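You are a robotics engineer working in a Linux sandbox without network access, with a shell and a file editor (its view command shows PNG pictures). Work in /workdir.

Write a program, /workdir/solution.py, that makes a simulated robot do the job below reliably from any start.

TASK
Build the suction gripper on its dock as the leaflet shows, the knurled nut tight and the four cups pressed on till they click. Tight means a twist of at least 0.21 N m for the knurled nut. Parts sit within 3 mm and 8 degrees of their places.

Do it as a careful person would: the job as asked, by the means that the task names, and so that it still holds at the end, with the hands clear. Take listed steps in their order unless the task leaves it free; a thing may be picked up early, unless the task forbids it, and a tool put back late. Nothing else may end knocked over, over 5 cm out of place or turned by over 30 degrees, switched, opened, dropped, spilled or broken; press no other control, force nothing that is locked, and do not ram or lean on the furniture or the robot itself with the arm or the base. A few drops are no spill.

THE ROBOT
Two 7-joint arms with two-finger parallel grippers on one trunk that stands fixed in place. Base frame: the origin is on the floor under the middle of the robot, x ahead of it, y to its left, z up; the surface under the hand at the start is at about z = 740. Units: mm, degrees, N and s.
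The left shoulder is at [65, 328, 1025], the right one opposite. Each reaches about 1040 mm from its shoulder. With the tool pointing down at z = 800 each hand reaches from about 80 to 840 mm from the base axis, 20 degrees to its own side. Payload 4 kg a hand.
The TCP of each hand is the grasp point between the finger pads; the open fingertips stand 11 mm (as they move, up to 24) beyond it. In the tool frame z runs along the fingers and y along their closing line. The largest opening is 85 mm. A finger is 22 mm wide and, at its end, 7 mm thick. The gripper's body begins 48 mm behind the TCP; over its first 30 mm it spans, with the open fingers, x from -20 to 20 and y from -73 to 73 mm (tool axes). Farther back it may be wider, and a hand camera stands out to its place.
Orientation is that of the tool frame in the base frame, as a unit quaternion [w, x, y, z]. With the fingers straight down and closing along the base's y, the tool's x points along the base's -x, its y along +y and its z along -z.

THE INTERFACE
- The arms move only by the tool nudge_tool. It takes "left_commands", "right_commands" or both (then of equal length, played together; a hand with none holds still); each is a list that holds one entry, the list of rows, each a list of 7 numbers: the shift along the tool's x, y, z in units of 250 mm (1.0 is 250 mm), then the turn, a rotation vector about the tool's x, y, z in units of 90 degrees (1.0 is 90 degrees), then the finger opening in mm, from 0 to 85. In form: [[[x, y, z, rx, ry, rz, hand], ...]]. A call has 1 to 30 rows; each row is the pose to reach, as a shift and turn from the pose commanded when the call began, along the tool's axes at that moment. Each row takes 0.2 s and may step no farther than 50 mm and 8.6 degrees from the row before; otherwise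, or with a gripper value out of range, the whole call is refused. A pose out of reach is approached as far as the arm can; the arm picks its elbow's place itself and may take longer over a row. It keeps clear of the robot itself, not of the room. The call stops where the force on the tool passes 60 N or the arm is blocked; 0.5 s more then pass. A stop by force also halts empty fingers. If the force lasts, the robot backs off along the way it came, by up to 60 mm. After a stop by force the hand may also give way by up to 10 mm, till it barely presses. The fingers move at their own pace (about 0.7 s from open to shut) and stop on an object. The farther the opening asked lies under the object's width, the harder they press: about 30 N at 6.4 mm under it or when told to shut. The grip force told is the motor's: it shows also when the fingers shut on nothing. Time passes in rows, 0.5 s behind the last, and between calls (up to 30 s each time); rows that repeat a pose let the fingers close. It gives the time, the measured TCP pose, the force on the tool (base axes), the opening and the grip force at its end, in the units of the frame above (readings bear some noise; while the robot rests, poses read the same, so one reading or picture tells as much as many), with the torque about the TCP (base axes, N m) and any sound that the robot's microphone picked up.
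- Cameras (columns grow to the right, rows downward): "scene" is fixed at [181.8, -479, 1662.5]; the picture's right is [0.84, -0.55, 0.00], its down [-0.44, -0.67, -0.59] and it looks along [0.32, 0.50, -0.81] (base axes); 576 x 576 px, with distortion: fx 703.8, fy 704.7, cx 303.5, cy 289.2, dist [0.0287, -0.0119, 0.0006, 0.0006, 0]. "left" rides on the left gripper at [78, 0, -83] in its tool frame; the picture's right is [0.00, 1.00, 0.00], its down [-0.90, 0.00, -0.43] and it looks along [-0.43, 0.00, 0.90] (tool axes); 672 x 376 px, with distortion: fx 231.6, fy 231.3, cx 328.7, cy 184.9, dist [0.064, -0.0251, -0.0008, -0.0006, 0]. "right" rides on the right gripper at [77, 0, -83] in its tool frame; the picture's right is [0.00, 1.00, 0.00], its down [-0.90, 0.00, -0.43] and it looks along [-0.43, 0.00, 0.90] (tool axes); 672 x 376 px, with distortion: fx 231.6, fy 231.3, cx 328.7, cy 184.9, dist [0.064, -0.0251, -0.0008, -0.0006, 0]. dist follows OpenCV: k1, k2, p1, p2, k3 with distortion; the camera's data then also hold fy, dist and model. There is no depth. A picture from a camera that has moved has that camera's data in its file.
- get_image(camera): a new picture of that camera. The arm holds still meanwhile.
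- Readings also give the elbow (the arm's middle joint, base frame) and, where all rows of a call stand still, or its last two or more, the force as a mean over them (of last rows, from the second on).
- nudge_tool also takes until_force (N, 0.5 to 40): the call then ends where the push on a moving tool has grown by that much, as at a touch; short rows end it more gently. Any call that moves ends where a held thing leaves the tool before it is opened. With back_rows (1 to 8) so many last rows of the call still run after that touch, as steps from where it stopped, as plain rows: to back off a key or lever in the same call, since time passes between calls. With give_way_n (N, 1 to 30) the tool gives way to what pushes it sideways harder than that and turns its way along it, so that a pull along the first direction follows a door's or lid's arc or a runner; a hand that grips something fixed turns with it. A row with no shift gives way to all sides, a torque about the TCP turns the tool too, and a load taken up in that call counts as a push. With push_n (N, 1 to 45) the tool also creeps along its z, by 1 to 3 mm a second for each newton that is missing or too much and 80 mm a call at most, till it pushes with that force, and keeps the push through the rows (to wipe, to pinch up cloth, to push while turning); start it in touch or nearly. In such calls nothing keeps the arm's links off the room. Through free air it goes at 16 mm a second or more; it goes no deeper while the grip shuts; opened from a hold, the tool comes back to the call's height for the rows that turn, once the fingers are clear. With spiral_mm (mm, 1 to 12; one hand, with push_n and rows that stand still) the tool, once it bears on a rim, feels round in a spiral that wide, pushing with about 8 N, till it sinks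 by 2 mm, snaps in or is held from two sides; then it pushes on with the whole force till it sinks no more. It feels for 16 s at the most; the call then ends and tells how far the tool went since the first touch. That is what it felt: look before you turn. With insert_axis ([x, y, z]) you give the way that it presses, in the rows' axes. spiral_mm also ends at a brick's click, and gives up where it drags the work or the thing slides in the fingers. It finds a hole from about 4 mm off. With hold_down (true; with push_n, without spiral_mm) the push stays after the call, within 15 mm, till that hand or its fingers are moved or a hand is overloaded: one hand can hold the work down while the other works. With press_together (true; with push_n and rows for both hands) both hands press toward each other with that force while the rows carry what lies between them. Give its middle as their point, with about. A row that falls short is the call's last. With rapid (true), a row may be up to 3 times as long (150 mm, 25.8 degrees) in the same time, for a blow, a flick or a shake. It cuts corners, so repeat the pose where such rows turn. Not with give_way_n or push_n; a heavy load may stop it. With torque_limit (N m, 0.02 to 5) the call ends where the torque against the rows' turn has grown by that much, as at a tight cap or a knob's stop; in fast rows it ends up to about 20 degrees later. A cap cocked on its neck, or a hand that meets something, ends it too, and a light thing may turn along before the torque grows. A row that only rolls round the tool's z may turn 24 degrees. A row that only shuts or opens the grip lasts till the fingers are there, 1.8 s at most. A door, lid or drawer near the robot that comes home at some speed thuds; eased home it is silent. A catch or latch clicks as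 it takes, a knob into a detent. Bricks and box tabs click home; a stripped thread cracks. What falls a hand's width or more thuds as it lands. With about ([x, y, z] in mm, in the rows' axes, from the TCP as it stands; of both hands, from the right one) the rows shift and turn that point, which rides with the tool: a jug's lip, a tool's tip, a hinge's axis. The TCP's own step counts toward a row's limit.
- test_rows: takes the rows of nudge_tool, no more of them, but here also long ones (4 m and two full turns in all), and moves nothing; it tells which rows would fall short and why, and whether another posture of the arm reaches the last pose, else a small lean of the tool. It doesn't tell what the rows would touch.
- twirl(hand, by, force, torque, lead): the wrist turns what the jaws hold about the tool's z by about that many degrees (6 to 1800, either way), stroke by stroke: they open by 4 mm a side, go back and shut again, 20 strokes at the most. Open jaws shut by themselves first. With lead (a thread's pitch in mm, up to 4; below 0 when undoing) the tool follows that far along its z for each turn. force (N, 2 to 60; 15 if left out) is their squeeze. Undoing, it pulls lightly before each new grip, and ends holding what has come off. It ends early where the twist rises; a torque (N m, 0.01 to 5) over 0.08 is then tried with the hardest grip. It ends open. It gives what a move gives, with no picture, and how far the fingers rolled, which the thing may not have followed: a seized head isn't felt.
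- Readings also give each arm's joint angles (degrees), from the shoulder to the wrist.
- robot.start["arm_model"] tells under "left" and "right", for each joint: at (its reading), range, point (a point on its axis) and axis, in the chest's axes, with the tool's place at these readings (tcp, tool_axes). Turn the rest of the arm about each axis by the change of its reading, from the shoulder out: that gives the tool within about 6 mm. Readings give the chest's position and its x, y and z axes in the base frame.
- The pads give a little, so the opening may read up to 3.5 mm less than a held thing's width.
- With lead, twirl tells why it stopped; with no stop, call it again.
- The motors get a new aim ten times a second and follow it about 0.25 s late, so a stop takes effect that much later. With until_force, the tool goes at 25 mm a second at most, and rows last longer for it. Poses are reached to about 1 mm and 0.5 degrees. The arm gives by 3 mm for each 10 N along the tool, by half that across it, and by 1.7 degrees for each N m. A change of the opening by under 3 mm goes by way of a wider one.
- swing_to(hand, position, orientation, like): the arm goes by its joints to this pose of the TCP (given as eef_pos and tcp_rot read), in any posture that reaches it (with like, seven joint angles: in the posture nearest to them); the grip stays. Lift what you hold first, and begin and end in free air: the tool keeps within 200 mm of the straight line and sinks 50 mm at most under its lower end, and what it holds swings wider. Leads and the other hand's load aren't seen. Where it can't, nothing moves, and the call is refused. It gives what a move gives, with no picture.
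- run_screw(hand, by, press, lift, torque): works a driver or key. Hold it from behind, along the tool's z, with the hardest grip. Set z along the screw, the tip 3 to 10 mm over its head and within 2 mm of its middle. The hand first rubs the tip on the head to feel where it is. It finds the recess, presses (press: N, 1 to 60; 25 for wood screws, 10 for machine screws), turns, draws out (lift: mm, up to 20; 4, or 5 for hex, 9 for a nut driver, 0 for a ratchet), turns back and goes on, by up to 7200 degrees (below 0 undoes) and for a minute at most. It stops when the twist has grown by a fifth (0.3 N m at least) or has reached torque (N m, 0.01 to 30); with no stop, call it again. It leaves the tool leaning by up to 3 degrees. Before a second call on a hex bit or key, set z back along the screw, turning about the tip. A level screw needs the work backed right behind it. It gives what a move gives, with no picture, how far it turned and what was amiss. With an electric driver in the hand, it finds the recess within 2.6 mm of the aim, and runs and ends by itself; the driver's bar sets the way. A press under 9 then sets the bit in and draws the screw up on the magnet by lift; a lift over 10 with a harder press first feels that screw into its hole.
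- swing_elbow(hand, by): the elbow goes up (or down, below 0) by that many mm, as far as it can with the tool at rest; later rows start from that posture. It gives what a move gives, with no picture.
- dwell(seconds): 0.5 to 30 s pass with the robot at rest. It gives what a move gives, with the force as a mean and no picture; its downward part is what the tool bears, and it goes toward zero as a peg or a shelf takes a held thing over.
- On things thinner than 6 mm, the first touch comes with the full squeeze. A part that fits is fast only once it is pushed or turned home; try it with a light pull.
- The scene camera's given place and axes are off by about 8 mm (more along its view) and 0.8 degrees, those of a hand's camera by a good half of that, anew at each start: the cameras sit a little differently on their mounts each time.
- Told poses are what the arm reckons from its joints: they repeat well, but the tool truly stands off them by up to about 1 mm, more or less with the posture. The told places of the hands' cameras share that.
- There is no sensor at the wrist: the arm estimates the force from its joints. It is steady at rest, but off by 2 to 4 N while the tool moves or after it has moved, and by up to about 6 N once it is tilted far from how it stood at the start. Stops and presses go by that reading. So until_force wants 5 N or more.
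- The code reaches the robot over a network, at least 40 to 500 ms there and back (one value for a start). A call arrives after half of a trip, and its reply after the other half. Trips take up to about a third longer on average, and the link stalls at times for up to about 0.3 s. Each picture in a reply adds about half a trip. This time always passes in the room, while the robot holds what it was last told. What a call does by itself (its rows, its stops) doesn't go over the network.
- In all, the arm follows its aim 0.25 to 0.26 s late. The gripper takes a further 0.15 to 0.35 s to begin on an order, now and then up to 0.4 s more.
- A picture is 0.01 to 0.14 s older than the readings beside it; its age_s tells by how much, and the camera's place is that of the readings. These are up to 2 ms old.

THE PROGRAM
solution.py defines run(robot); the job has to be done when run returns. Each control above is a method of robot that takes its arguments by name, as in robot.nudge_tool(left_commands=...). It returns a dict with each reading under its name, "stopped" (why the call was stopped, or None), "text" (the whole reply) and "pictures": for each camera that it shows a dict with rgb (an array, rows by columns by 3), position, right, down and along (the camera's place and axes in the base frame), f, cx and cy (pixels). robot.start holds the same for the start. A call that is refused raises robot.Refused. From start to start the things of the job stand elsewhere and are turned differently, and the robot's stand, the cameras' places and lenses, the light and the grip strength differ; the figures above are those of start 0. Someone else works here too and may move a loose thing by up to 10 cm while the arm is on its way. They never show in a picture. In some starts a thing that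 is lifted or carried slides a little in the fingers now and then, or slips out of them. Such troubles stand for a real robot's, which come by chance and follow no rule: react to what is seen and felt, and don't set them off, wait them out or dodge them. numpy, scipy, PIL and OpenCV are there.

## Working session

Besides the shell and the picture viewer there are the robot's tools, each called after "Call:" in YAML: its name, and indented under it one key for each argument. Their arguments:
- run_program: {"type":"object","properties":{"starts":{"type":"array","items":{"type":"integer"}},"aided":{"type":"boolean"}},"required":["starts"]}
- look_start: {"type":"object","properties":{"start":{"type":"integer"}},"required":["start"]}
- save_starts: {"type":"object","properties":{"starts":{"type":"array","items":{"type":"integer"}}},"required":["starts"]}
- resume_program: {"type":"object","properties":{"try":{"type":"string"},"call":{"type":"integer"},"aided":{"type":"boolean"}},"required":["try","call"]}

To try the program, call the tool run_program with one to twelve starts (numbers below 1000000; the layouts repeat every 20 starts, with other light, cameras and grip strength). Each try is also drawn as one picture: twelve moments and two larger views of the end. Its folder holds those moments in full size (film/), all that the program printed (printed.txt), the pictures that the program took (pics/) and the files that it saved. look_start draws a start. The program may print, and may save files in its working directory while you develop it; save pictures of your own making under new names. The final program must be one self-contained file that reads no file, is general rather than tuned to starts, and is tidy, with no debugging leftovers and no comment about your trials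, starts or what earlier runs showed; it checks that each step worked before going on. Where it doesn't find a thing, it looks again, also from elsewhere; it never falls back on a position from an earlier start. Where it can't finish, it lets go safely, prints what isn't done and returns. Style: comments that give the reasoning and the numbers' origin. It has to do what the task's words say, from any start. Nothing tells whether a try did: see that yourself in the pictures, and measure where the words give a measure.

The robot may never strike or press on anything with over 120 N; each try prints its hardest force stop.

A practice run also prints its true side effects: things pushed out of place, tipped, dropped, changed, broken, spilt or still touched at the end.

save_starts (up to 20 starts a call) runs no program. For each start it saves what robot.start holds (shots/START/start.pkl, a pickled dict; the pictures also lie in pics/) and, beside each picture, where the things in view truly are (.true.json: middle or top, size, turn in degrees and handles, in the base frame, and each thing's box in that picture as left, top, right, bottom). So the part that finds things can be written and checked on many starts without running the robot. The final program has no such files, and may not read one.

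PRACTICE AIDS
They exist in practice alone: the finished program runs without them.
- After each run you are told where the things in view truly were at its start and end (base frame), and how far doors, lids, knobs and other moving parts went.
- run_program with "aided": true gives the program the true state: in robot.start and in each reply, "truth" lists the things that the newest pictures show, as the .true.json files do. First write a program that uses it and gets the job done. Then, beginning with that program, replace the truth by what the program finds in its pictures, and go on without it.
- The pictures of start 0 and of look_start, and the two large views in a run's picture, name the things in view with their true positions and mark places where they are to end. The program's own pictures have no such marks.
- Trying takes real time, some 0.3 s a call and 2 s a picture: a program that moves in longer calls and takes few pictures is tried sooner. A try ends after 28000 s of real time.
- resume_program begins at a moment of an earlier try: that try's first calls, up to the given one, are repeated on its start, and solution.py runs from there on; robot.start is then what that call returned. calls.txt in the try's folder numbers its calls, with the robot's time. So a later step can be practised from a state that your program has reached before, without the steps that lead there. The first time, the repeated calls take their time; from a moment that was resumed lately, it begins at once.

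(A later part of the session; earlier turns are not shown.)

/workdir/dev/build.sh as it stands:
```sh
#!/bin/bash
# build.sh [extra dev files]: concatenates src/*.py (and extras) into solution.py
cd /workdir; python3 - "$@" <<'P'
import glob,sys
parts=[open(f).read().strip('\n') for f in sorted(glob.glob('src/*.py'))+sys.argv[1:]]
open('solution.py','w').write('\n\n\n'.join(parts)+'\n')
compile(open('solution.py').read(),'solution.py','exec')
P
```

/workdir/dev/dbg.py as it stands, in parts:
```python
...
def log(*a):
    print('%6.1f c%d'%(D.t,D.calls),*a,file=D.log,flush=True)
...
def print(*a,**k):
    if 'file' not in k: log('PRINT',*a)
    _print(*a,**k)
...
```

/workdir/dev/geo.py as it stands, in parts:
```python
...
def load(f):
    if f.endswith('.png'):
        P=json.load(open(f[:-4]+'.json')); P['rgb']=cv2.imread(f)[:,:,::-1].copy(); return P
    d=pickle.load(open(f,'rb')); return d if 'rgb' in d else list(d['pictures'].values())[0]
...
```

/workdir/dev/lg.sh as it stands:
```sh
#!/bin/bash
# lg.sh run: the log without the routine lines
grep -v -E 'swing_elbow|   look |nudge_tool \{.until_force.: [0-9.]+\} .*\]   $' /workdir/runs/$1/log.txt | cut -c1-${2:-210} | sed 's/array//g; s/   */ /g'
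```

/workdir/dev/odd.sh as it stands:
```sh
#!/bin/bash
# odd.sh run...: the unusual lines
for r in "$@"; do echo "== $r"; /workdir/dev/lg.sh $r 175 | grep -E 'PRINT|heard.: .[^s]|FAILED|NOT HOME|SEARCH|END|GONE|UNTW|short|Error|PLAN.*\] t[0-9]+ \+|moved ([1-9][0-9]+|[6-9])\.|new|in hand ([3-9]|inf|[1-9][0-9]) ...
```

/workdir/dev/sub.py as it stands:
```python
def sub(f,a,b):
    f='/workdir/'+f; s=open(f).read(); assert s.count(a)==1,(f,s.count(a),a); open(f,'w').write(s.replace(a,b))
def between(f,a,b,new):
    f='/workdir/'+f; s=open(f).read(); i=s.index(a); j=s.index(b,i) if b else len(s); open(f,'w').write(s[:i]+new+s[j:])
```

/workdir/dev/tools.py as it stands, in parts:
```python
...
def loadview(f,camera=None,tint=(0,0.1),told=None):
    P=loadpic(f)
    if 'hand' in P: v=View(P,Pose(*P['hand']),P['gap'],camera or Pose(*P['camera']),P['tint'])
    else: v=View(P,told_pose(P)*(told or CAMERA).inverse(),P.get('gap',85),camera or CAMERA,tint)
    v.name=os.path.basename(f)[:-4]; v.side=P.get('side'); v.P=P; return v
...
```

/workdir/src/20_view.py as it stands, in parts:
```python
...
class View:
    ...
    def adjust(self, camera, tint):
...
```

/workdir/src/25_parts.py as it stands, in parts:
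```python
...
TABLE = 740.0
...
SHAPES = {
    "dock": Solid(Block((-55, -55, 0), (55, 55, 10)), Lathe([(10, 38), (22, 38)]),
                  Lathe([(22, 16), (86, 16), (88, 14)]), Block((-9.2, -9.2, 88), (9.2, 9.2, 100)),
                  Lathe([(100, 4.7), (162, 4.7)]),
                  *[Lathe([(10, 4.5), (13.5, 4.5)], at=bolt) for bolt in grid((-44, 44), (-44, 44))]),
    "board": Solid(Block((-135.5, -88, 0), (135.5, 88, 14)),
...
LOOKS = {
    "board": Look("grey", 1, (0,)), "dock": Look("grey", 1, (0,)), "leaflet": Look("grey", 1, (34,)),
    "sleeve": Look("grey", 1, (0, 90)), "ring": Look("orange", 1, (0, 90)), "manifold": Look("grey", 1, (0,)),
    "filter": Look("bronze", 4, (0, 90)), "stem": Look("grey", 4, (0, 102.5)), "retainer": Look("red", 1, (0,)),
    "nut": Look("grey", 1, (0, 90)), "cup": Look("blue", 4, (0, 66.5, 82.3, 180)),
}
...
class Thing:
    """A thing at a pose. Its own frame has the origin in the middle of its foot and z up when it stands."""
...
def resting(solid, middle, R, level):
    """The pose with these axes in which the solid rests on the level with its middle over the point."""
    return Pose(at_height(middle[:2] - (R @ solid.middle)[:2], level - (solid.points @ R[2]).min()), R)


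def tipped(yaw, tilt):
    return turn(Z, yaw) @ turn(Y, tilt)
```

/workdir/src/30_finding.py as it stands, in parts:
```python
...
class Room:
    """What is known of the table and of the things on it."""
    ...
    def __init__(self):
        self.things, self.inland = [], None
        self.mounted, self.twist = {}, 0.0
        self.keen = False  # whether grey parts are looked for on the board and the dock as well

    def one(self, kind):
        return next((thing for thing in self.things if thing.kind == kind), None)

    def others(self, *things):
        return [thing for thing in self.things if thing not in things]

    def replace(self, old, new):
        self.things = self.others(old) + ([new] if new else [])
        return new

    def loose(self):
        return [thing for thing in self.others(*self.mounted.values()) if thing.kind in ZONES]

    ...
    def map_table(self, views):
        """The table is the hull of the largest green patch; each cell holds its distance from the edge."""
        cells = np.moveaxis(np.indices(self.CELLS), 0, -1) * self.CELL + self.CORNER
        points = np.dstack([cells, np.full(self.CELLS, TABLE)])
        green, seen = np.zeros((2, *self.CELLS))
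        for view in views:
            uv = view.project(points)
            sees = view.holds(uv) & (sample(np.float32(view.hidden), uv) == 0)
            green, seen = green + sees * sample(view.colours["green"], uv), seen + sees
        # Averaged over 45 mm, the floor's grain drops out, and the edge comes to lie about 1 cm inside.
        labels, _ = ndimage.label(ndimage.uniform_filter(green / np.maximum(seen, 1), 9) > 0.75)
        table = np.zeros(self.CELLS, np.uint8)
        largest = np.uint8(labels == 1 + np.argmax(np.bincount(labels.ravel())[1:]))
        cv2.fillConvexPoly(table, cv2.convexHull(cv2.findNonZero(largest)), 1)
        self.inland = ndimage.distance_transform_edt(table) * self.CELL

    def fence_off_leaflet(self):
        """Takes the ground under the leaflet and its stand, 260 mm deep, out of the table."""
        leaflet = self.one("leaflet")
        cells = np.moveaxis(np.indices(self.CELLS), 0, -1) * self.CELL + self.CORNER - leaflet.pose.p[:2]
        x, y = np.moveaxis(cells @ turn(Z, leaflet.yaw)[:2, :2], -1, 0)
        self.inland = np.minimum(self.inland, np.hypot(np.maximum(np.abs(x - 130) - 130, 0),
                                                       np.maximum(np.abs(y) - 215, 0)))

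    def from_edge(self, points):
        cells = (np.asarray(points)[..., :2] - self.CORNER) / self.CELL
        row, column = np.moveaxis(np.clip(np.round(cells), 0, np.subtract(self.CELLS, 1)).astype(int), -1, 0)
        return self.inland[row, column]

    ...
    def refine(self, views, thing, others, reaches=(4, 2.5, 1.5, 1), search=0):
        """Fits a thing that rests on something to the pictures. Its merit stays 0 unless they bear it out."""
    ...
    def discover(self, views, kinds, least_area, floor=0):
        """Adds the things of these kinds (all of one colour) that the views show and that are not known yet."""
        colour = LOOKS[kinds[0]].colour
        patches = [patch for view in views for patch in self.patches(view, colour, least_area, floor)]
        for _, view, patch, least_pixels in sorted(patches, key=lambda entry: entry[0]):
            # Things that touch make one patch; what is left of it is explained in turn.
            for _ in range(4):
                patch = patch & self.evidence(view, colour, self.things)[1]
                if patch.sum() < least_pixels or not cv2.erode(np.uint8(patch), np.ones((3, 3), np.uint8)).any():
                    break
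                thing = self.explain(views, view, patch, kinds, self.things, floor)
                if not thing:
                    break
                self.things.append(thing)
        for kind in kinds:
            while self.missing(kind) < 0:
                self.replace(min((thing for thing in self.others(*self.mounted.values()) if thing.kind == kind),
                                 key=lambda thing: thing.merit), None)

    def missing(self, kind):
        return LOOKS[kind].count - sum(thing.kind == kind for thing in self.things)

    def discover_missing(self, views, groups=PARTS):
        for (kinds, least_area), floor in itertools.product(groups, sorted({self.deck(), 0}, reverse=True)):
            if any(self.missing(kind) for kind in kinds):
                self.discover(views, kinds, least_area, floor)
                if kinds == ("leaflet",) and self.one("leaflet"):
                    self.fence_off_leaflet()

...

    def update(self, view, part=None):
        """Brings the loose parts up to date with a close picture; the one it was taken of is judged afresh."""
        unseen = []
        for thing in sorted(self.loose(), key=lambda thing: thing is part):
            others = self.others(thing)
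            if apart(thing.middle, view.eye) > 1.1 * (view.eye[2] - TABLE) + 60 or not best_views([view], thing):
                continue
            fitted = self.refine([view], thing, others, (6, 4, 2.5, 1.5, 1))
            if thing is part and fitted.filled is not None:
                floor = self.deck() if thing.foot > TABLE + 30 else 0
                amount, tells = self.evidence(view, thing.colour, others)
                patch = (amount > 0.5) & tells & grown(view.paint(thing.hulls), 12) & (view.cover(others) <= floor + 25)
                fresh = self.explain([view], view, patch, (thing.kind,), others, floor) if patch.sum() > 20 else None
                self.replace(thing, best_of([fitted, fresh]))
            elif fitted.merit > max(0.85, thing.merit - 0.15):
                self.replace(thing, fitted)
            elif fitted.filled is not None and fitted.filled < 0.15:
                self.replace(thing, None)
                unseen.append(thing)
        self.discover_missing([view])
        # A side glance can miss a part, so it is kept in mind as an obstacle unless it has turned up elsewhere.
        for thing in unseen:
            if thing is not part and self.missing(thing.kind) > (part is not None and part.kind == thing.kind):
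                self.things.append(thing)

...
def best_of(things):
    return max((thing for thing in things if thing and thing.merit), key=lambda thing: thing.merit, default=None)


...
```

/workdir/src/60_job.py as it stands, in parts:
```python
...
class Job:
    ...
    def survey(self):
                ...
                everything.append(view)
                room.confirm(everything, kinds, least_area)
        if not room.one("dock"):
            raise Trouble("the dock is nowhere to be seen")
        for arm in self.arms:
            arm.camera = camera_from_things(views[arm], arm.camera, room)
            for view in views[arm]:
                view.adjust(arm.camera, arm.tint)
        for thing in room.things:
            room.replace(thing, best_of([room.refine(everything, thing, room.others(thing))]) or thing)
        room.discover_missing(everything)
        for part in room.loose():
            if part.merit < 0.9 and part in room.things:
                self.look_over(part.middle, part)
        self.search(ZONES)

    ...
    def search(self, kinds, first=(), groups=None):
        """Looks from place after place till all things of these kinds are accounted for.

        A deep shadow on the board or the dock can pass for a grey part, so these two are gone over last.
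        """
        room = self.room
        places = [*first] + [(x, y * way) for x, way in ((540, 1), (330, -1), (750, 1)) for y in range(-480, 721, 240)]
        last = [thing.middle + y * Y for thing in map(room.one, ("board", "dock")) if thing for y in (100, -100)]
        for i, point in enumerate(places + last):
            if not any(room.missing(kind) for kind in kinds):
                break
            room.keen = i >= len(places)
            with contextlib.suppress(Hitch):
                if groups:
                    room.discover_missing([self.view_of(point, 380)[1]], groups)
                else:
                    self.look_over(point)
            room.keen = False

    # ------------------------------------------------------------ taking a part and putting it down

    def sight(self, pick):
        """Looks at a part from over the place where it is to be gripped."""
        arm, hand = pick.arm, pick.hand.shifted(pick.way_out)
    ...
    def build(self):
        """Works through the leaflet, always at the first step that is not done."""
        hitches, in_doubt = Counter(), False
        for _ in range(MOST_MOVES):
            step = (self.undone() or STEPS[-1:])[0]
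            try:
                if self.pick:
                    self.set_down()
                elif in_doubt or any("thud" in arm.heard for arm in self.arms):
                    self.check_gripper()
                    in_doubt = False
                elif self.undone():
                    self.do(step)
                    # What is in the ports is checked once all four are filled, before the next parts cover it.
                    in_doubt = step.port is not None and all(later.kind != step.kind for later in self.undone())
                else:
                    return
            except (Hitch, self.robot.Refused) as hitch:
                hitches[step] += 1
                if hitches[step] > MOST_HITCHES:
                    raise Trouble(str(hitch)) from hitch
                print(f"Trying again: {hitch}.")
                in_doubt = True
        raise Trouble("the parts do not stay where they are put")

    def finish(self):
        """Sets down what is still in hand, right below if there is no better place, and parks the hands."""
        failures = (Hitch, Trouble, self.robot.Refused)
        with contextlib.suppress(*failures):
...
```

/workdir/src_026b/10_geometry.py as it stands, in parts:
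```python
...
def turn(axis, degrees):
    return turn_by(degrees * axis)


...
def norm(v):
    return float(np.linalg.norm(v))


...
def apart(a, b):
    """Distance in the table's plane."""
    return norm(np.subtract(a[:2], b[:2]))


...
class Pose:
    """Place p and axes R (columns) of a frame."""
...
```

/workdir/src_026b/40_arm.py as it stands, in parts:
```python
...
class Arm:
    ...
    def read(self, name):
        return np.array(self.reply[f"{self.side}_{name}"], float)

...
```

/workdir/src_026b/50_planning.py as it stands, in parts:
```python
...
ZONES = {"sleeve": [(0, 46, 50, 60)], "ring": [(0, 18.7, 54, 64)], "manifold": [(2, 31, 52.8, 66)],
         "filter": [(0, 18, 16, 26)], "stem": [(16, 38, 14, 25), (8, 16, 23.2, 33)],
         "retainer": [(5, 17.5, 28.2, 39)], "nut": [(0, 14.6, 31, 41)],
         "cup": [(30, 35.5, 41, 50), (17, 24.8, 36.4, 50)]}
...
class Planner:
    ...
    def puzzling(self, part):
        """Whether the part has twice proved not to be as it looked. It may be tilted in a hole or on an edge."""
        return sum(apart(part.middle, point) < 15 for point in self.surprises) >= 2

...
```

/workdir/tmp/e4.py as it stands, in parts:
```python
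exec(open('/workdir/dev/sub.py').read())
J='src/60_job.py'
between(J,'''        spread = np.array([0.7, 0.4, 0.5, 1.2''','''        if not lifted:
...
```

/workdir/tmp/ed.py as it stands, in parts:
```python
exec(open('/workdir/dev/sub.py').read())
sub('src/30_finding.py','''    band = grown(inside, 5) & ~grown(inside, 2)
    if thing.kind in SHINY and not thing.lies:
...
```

```bash
cd /workdir && dev/odd.sh 027_start5{1,2,3,6,7,8,9} | cut -c1-170
```

```text
== 027_start51
 416.4 c168 in hand 3.0 [-0.7 -0.1 -0.5 1.2 0. ] 0.33 [-1.8 -0.1 0.1 -0.2 0. ] 0.31 
 881.3 c271 PLAN r cup [ 558.8 -511.8 757.8] t180 c5.1/6.2 y120 l-45 w36 tip24.4 -> [450. 150.] t82 +0.0 y-20 l53 (4.3s)
 890.9 c273 PLAN r cup [ 556.9 -509.2 757.8] t180 c4.3/5.4 y120 l-45 w36 tip24.4 -> [450. 150.] t82 +0.0 y-20 l53 (0.7s)
 918.1 c284 PLAN l cup [451.8 150.8 757.9] t82 c4.3/5.2 y-20 l-33 w41 tip25.5 -> [500. 150.] t0 +0.0 y-120 l49 (2.5s)
 934.1 c288 PLAN l cup [452.1 150.1 757.9] t82 c3.5/4.4 y-20 l-33 w41 tip25.5 -> [500. 150.] t0 +0.0 y-120 l49 (0.1s)
1000.7 c319 PRINT The gripper is built.
1000.7 c319 END real 1321 cpu 126
== 027_start52
 86.4 c24 PLAN l filter [561.4 109.5 759. ] t0 c4.6/4.6 y-120 l-9 w16 tip9.3 -> [400. -25.] t0 +0.0 y-120 l-9 (7.7s)
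 116.0 c28 PLAN l filter [560. 110.1 759. ] t0 c3.8/3.8 y-120 l-9 w16 tip9.3 -> [400. -25.] t0 +0.0 y-120 l-9 (0.9s)
 199.6 c67 PLAN l filter [666.2 178.3 749. ] t0 c1.3/1.3 y0 l0 w16 tip3.0 -> [525. 425.] t0 +0.0 y0 l0 (1.3s)
 203.3 c69 PLAN l filter [666.1 178.6 749. ] t0 c0.9/0.9 y0 l0 w16 tip3.0 -> [525. 425.] t0 +0.0 y0 l0 (0.5s)
 221.5 c79 PLAN l cup [510.4 89.4 757.8] t180 c5.9/6.8 y-160 l-39 w36 tip19.6 -> [450. 550.] t82 +0.0 y140 l59 (4.1s)
 234.1 c82 PLAN l cup [508.7 90.1 757.8] t180 c5.1/6.0 y-160 l-39 w36 tip19.6 -> [450. 550.] t82 +0.0 y140 l59 (0.3s)
 388.4 c152 PLAN r filter [750.9 -45.5 749. ] t0 c3.1/3.2 y0 l15 w16 tip6.5 -> [400. -25.] t0 +0.0 y0 l15 (4.4s)
 397.0 c154 PLAN r filter [750.3 -44.7 749. ] t0 c2.6/2.6 y0 l15 w16 tip6.5 -> [400. -25.] t0 +0.0 y0 l15 (3.0s)
 905.3 c319 PLAN l cup [447.7 544.4 757.9] t82 c3.9/4.4 y141 l-51 w41 tip23.3 -> [525. 400.] t0 +0.0 y100 l31 (2.0s)
 918.8 c322 PLAN l cup [445.3 549.8 757.9] t82 c3.5/4.1 y141 l-51 w41 tip23.3 -> [525. 400.] t0 +0.0 y100 l31 (0.1s)
 976.9 c351 PRINT The gripper is built.
 976.9 c351 END real 1328 cpu 154
== 027_start53
 171.9 c54 PLAN l filter [502.1 -70.2 749. ] t0 c1.6/2.0 y-150 l0 w16 tip3.0 -> [ 425. -150.] t0 +0.0 y-120 l0 (3.8s)
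 184.9 c57 PLAN l filter [501.6 -73. 749. ] t0 c1.0/1.4 y-150 l0 w16 tip3.0 -> [ 425. -150.] t0 +0.0 y-120 l0 (0.9s)
 205.6 c67 PLAN r cup [ 556.4 -139.4 757.8] t0 c1.6/1.9 y20 l0 w41 tip21.8 -> [425. 150.] t0 +0.0 y20 l0 (3.8s)
 220.1 c71 PLAN r cup [ 556.1 -138. 757.8] t0 c0.8/1.2 y20 l0 w41 tip21.8 -> [425. 150.] t0 +0.0 y20 l0 (0.6s)
 355.1 c126 PLAN r filter [ 733.6 -404.7 747.9] t90 c2.1/2.1 y4 l0 w16 tip9.0 -> [ 475. -525.] t90 +0.0 y20 l0 (1.5s)
 361.6 c128 PLAN r filter [ 733.9 -404.6 747.9] t90 c1.3/1.4 y1 l0 w16 tip9.0 -> [ 475. -525.] t90 +0.0 y20 l0 (0.1s)
 383.3 c138 PLAN r filter [ 634.9 -460. 747.9] t90 c2.2/2.4 y-90 l0 w16 tip9.0 -> [ 425. -150.] t90 +0.0 y-60 l0 (0.4s)
 390.5 c141 PLAN r filter [ 635. -461.7 747.9] t90 c1.2/1.3 y-90 l0 w16 tip9.0 -> [ 425. -150.] t90 +0.0 y-60 l0 (0.1s)
 411.7 c151 PLAN r filter [ 425.5 -150. 747.9] t90 c6.1/7.0 y119 l-51 w16 tip6.9 -> [ 400. -100.] t0 +3.0 y120 l39 (0.2s)
 422.3 c155 PLAN r filter [ 425.5 -150. 747.9] t90 c5.7/6.7 y119 l-51 w16 tip6.9 -> [ 400. -100.] t0 +3.0 y120 l39 (0.1s)
 472.2 c178 PLAN r filter [ 477. -526.2 747.9] t90 c6.1/7.1 y-160 l-51 w16 tip6.9 -> [ 425. -525.] t0 +3.0 y-140 l39 (0.2s)
 485.5 c182 PLAN r filter [ 474.5 -527.2 747.9] t90 c5.3/6.4 y-160 l-51 w16 tip6.9 -> [ 425. -525.] t0 +3.0 y-140 l39 (0.0s)
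1100.0 c364 PRINT The gripper is built.
1100.0 c364 END real 1342 cpu 122
== 027_start56
 167.4 c54 PLAN l filter [455.7 26.6 749. ] t0 c1.5/1.6 y-90 l0 w16 tip3.0 -> [475. 425.] t0 +0.0 y-60 l0 (3.2s)
 176.1 c56 PLAN l filter [454.7 27. 749. ] t0 c0.9/1.0 y-90 l0 w16 tip3.0 -> [475. 425.] t0 +0.0 y-60 l0 (0.4s)
 196.5 c67 PLAN l filter [416. 156. 749.] t0 c2.1/2.1 y-10 l3 w16 tip6.0 -> [475. 550.] t0 +0.0 y0 l3 (2.6s)
 202.2 c69 PLAN l filter [415.5 156.1 749. ] t0 c1.3/1.3 y-10 l3 w16 tip6.0 -> [475. 550.] t0 +0.0 y0 l3 (0.4s)
 335.5 c138 PLAN l filter [ 396.6 -232.4 747.9] t90 c8.2/8.8 y-123 l51 w16 tip6.9 -> [ 275. -100.] t0 +3.0 y20 l-39 (2.1s)
 350.4 c142 PLAN l filter [ 396.6 -232.4 747.9] t90 c7.4/8.0 y-123 l51 w16 tip6.9 -> [ 275. -100.] t0 +3.0 y20 l-39 (0.0s)
 866.5 c306 PLAN l cup [233.5 3.5 757.9] t82 c2.2/2.3 y-3 l-15 w36 tip22.2 -> [325. -50.] t82 +0.0 y40 l-15 (4.4s)
 881.5 c310 PLAN l cup [234.7 3.2 757.9] t82 c1.5/1.6 y-2 l-15 w36 tip22.2 -> [325. -50.] t82 +0.0 y40 l-15 (0.4s)
 898.7 c320 PLAN l cup [324.2 -50.5 757.9] t82 c3.8/4.6 y-140 l-27 w41 tip26.4 -> [525. 300.] t0 +0.0 y-120 l55 (0.1s)
 907.4 c324 PLAN l cup [321.8 -49.3 757.9] t82 c3.5/4.2 y-140 l-27 w41 tip26.4 -> [525. 300.] t0 +0.0 y-120 l55 (0.1s)
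 972.2 c356 PRINT The gripper is built.
 972.2 c356 END real 1325 cpu 139
== 027_start57
 160.0 c55 PLAN l filter [568.5 -15.7 749. ] t0 c1.1/1.1 y0 l0 w16 tip3.0 -> [300. 75.] t0 +0.0 y0 l0 (2.2s)
 164.6 c57 PLAN l filter [570.8 -16.7 749. ] t0 c0.9/0.9 y0 l0 w16 tip3.0 -> [300. 75.] t0 +0.0 y0 l0 (0.5s)
 851.9 c303 PRINT The gripper is built.
 851.9 c303 END real 1210 cpu 118
== 027_start58
 160.7 c55 PLAN l nut [615.9 112.8 747.3] t0 c1.4/1.4 y0 l0 w31 tip3.3 -> [375. 150.] t0 +0.0 y0 l0 (3.4s)
 167.0 c57 PLAN l nut [616. 113.1 747.3] t0 c1.0/1.0 y0 l0 w31 tip3.3 -> [375. 150.] t0 +0.0 y0 l0 (0.4s)
 186.4 c67 PLAN l cup [515.4 173.7 757.8] t180 c4.9/5.8 y-160 l-39 w36 tip24.8 -> [475. 250.] t82 +0.0 y-120 l59 (4.9s)
 198.9 c70 PLAN l cup [513.2 174.8 757.8] t180 c4.2/5.1 y-160 l-39 w36 tip24.8 -> [475. 250.] t82 +0.0 y-120 l59 (0.6s)
 523.2 c219 NOT HOME stem 7.6386900176244 [ 0.77 -0.24 7.64 0.75] 
 965.8 c303 PLAN l cup [474.6 245.2 757.9] t82 c4.3/4.8 y-119 l-51 w41 tip23.3 -> [525. 250.] t0 +0.0 y-100 l31 (3.1s)
 980.5 c307 PLAN l cup [473.6 245.3 757.9] t82 c3.5/4.0 y-118 l-51 w41 tip23.3 -> [525. 250.] t0 +0.0 y-100 l31 (0.1s)
1043.6 c338 PRINT The gripper is built.
1043.6 c338 END real 1409 cpu 127
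== 027_start59
 88.7 c25 PLAN l filter [455.2 11. 759. ] t0 c3.4/3.4 y-130 l-9 w16 tip9.3 -> [300. -50.] t0 +0.0 y-120 l-9 (2.5s)
 110.3 c28 PLAN l filter [453.4 12.1 759. ] t0 c2.8/2.9 y-130 l-9 w16 tip9.3 -> [300. -50.] t0 +0.0 y-120 l-9 (0.8s)
 201.6 c67 PLAN l filter [394.5 11.1 749. ] t0 c1.1/1.1 y-110 l0 w16 tip7.0 -> [300. 100.] t0 +0.0 y-100 l0 (2.1s)
 207.3 c69 PLAN l filter [393.2 11.5 749. ] t0 c0.7/0.7 y-120 l0 w16 tip3.0 -> [300. 100.] t0 +0.0 y-120 l0 (0.5s)
 225.3 c79 PLAN l nut [396.3 105.1 747.3] t0 c1.3/1.4 y10 l0 w31 tip3.3 -> [525. 450.] t0 +0.0 y20 l0 (2.6s)
 234.9 c82 PLAN l nut [398.9 105.3 747.3] t0 c0.7/0.7 y10 l0 w31 tip3.3 -> [525. 450.] t0 +0.0 y20 l0 (0.3s)
 253.9 c92 PLAN r cup [515.2 -54.3 756.7] t66 c4.6/5.1 y12 l9 w41 tip28.6 -> [350. 200.] t0 +0.0 y-20 l-57 (4.7s)
 265.7 c95 PLAN r cup [515.5 -54.6 756.7] t66 c4.0/4.4 y13 l9 w41 tip28.6 -> [350. 200.] t0 +0.0 y-20 l-57 (0.0s)
 581.8 c233 in hand 3.2 [ 0.9 0. 0.2 0.6 -0. ] 0.38 [-0. 0.1 2.9 -0. 0. ] 0.52 
 631.6 c256 LOWER FAILED retainer off [0.06 0.18 4.6 ]
 633.6 c258 in hand 5.0 [-0.1 -0.1 -0.1 0.9 -0. ] 0.27 [0.1 0. 4.7 0.1 0.2] 0.73 
1020.4 c348 PRINT The gripper is built.
1020.4 c348 END real 1340 cpu 145
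```

```bash
cd /workdir && cat > tmp/e.py <<'E'
exec(open('/workdir/dev/sub.py').read())
f='src/30_finding.py'
sub(f,'''        self.things, self.inland = [], None
''','''        self.things, self.table, self.inland = [], None, None
        self.doubted = []  # things that may be no parts at all: the hands keep clear of them, but they don't count
''')
sub(f,'''        return [thing for thing in self.others(*self.mounted.values()) if thing.kind in ZONES]''',
'''        return [thing for thing in self.others(*self.mounted.values(), *self.doubted) if thing.kind in ZONES]''')
sub(f,"        self.inland = ndimage.distance_transform_edt(table) * self.CELL","        self.inland = self.table = ndimage.distance_transform_edt(table) * self.CELL")
between(f,'    def fence_off_leaflet(self):','    def from_edge(','''    def fence_off_leaflet(self):
        """Takes the ground under the leaflet and its stand (260 mm deep) out of the table, and 15 mm round it."""
        leaflet = self.one("leaflet")
        if leaflet:
            cells = np.moveaxis(np.indices(self.CELLS), 0, -1) * self.CELL + self.CORNER - leaflet.pose.p[:2]
            beyond = np.abs(cells @ turn(Z, leaflet.yaw)[:2, :2] - (130, 0)) - (130, 215) - 15
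            self.inland = np.minimum(self.table, np.linalg.norm(np.maximum(beyond, 0), axis=-1))

''')
sub(f,'''                self.replace(min((thing for thing in self.others(*self.mounted.values()) if thing.kind == kind),
                                 key=lambda thing: thing.merit), None)''','''                rivals = [thing for thing in self.others(*self.mounted.values(), *self.doubted) if thing.kind == kind]
                self.replace(min(rivals, key=lambda thing: thing.merit), None)''')
sub(f,"sum(thing.kind == kind for thing in self.things)","sum(thing.kind == kind for thing in self.others(*self.doubted))")
sub(f,'''                if kinds == ("leaflet",) and self.one("leaflet"):''','''                if kinds == ("leaflet",):''')
sub(f,'''    def update(self, view, part=None):''','''    def refit_all(self, views):
        """Fits all things anew, also reaching out for edges farther off: the leaflet has a frame printed on it."""
        self.inland = self.table
        for thing in self.things:
            fits = [self.refine(views, thing, self.others(thing), (*wide, 4, 2.5, 1.5, 1)) for wide in ((), (10, 7))]
            self.replace(thing, best_of(fits) or thing)
        self.fence_off_leaflet()

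    def update(self, view, part=None):''')
f='src/60_job.py'
sub(f,'''        for thing in room.things:
            room.replace(thing, best_of([room.refine(everything, thing, room.others(thing))]) or thing)
''','''        room.refit_all(everything)
''')
sub(f,'''            room.keen = False
''','''            room.keen = False
        # If no others have turned up, the things in doubt are the parts after all.
        for thing in list(room.doubted):
            if thing.kind in kinds and room.missing(thing.kind):
                room.doubted.remove(thing)
''')
sub(f,'''                in_doubt = True
        raise''','''                in_doubt = True
                if hitches[step] == 3:
                    # The fault may lie with what has been taken for a part, so others are looked for.
                    self.room.doubted += [part for part in self.room.loose()
                                          if part.kind == step.kind or self.planner.puzzling(part)]
        raise''')
E
python3 tmp/e.py; cat > dev/l3.py <<'E'
exec(open('/workdir/dev/tools.py').read())
# the survey replayed from a run's own views
for run in sys.argv[1:]:
    st=pickle.load(open(f'/workdir/runs/{run}/state000.pkl','rb')); vs=[]
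    for n in range(1,11):
        v=loadview(f'/workdir/runs/{run}/v{n:03d}.pkl'); a=st['arms'][v.side=='right']; v.adjust(Pose(*a['camera']),a['tint']); vs.append(v)
    r=Room(); r.map_table(vs[:8]); old=[Thing(k,Pose(*p)) for k,p,m in st['things']]; r.things=[t for t in old if t.kind in('board','dock','manifold','leaflet')]
    r.refit_all(vs); r.discover_missing(vs); out=[]
    for t in r.things:
        o=min((u for u in old if u.kind==t.kind),key=lambda u:apart(u.middle,t.middle))
        if apart(o.middle,t.middle)>3 or t.merit<0.9: out.append('%s %s d%.0f m%.2f'%(t.kind,t.middle[:2].round(),apart(o.middle,t.middle),t.merit))
    print(run[4:],'L m%.2f'%r.one('leaflet').merit,[k for k in LOOKS if r.missing(k)],out,flush=True)
E
cd runs; (OMP_NUM_THREADS=1 python3 ../dev/l3.py 027_* 019_start2* > ../tmp/a.txt & OMP_NUM_THREADS=1 python3 ../dev/l3.py 019_start3* 026_* > ../tmp/b.txt; wait; cat ../tmp/a.txt ../tmp/b.txt)
```

```text
start50 L m1.44 [] ['leaflet [998.  99.] d6 m1.44', 'stem [457. -30.] d162 m1.10', 'stem [ 499. -334.] d109 m1.10']
start51 L m1.26 [] []
start52 L m1.38 [] []
start53 L m1.51 [] []
start56 L m1.39 [] ['leaflet [859.   9.] d4 m1.39']
start57 L m1.23 [] []
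start58 L m1.52 [] []
start59 L m1.37 [] []
start20 L m1.35 [] []
start28 L m1.31 [] []
start34 L m1.43 [] []
start35 L m1.52 [] []
start41 L m1.41 [] ['leaflet [ 927. -172.] d4 m1.41']
start42 L m1.29 [] []
start43 L m1.40 [] []
start44 L m1.35 [] []
start45 L m1.42 [] []
start46 L m1.44 [] []
start47 L m1.43 [] ['leaflet [905.  -3.] d6 m1.43']
start49 L m1.46 [] []
```

```bash
cd /workdir && for d in runs/01[3-79]_* runs/026_* runs/027_*; do x=$(grep -h -E "slipped|slid|not go on|not on its" $d/printed.txt | sed 's/Trying again: the //' | tr '\n' ';'); echo "$(basename $d) $x"; done | awk 'NF>1'; ls -d runs/01[3-79]_* runs/026_* runs/027_* | wc -l; grep -c "" runs/027_start51/calls.txt; cat dev/drops.py | head -30
```

```text
013_start1 cup is not on its seat.;cup does not go on.;cup is not on its seat.;cup is not on its seat.;
016_start10 stem slipped out of the fingers.;
016_start12 filter slipped out of the fingers.;filter slipped out of the fingers.;
017_start12 cup slipped out of the fingers.;
017_start16 filter slipped out of the fingers.;stem slipped out of the fingers.;
017_start18 manifold slipped out of the fingers.;
026_start41 cup slipped out of the fingers.;cup slipped out of the fingers.;
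026_start43 stem slipped out of the fingers.;
026_start47 filter slipped out of the fingers.;stem slipped out of the fingers.;
50
319
# dev only: lets go of parts over the gripper on purpose, to exercise the recovery
_aim=Job.aim
D.rng=None; D.dropped=set()
def _aim_and_drop(self,plan):
    plan,seated=_aim(self,plan)
    if D.rng is None:
        D.rng=np.random.default_rng(int(abs(self.room.one('dock').middle[0]*100)))
        D.when={int(D.rng.choice(c)) for c in DROPS}; log('DROPS',sorted(D.when))
    i=STEPS.index(plan.step)
    if i in D.when and i not in D.dropped:
        D.dropped.add(i); arm=self.pick.arm; s=plan.step
        off=towards(D.rng.uniform(0,360))*D.rng.choice([0,12,25,40,60]); op=self.pick.hold.opening
        goal=self.clear_pose(arm,arm.pose.shifted(off),0)
        log('DROP',s.kind,s.port,off,goal.p-arm.pose.p)
        self.go(arm,goal); arm.move(rest=5,gap=min(op+10,85)); arm.move(arm.pose.shifted(50*Z),rest=3); arm.grip(0)
        self.check_held(plan); log('STILL HELD'); return _aim(self,plan)
    return plan,seated
Job.aim=_aim_and_drop
DROPS=[(3,4),(5,6),(7,8,9,10),(0,1,2,11,12),(13,14),(15,16)]
```

```bash
cd /workdir && head -c 300 runs/027_start50/calls.txt; python3 - <<'E'
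import pickle
s=pickle.load(open('/workdir/runs/027_start50/state000.pkl','rb'))
print([ (k,p[0].round(1)) for k,p,m in s['things'] if k in('dock','ring')])
E
cat > tmp/sab.py <<'E'
# dev only: on the layout of start 50, brings the false stems back, to exercise the doubting
_survey=Job.survey
def _survey2(self):
    _survey(self); r=self.room
    if apart(r.one('dock').middle,np.array([637,101,0]))<6 and apart(r.one('ring').middle,np.array([830,53,0]))<8:
        stems=sorted((t for t in r.things if t.kind=='stem'),key=lambda t:t.middle[1])[:1]
        for t in stems: r.replace(t,None)
        for t in stems:
            u=Thing('stem',resting(SHAPES['stem'],np.array([935.,-86]),tipped(-76,102.5),TABLE)); u.merit=1.2; u.fake=True; r.things.append(u)
        _up=Room.update
        def up(self,view,part=None):
            fakes=[t for t in self.things if hasattr(t,'fake') and t not in self.doubted]
            self.doubted+=fakes; m=Room.missing; Room.missing=lambda s,k:m(s,k)-(k=='stem')*len(fakes)
            try: _up(self,view,None if part in fakes else part)
            finally: Room.missing=m; self.doubted=[t for t in self.doubted if t not in fakes]
        Room.update=up; log('SABOTAGE')
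Job.survey=_survey2
E
dev/build.sh && python3 dev/lint.py; dev/build.sh dev/dbg.py tmp/sab.py
```

```text
1 6.5 s swing_to
2 13.1 s swing_to
3 15.6 s swing_to
4 15.8 s get_image
5 19.3 s swing_to
6 19.4 s get_image
7 22.5 s swing_to
8 22.6 s get_image
9 25.5 s swing_to
10 25.6 s get_image
11 31.4 s swing_to
12 34.3 s swing_to
13 34.4 s get_image
14 37.9 s swing_to
15 38.1 s get_image
16 41.1 s swing_to
[('dock', array([637.7, 101.4, 740. ])), ('ring', array([830. ,  53.3, 740. ]))]
unused def run
unused arg edges eye
unused arg visible_edges eye
unused arg visible_edges step
```

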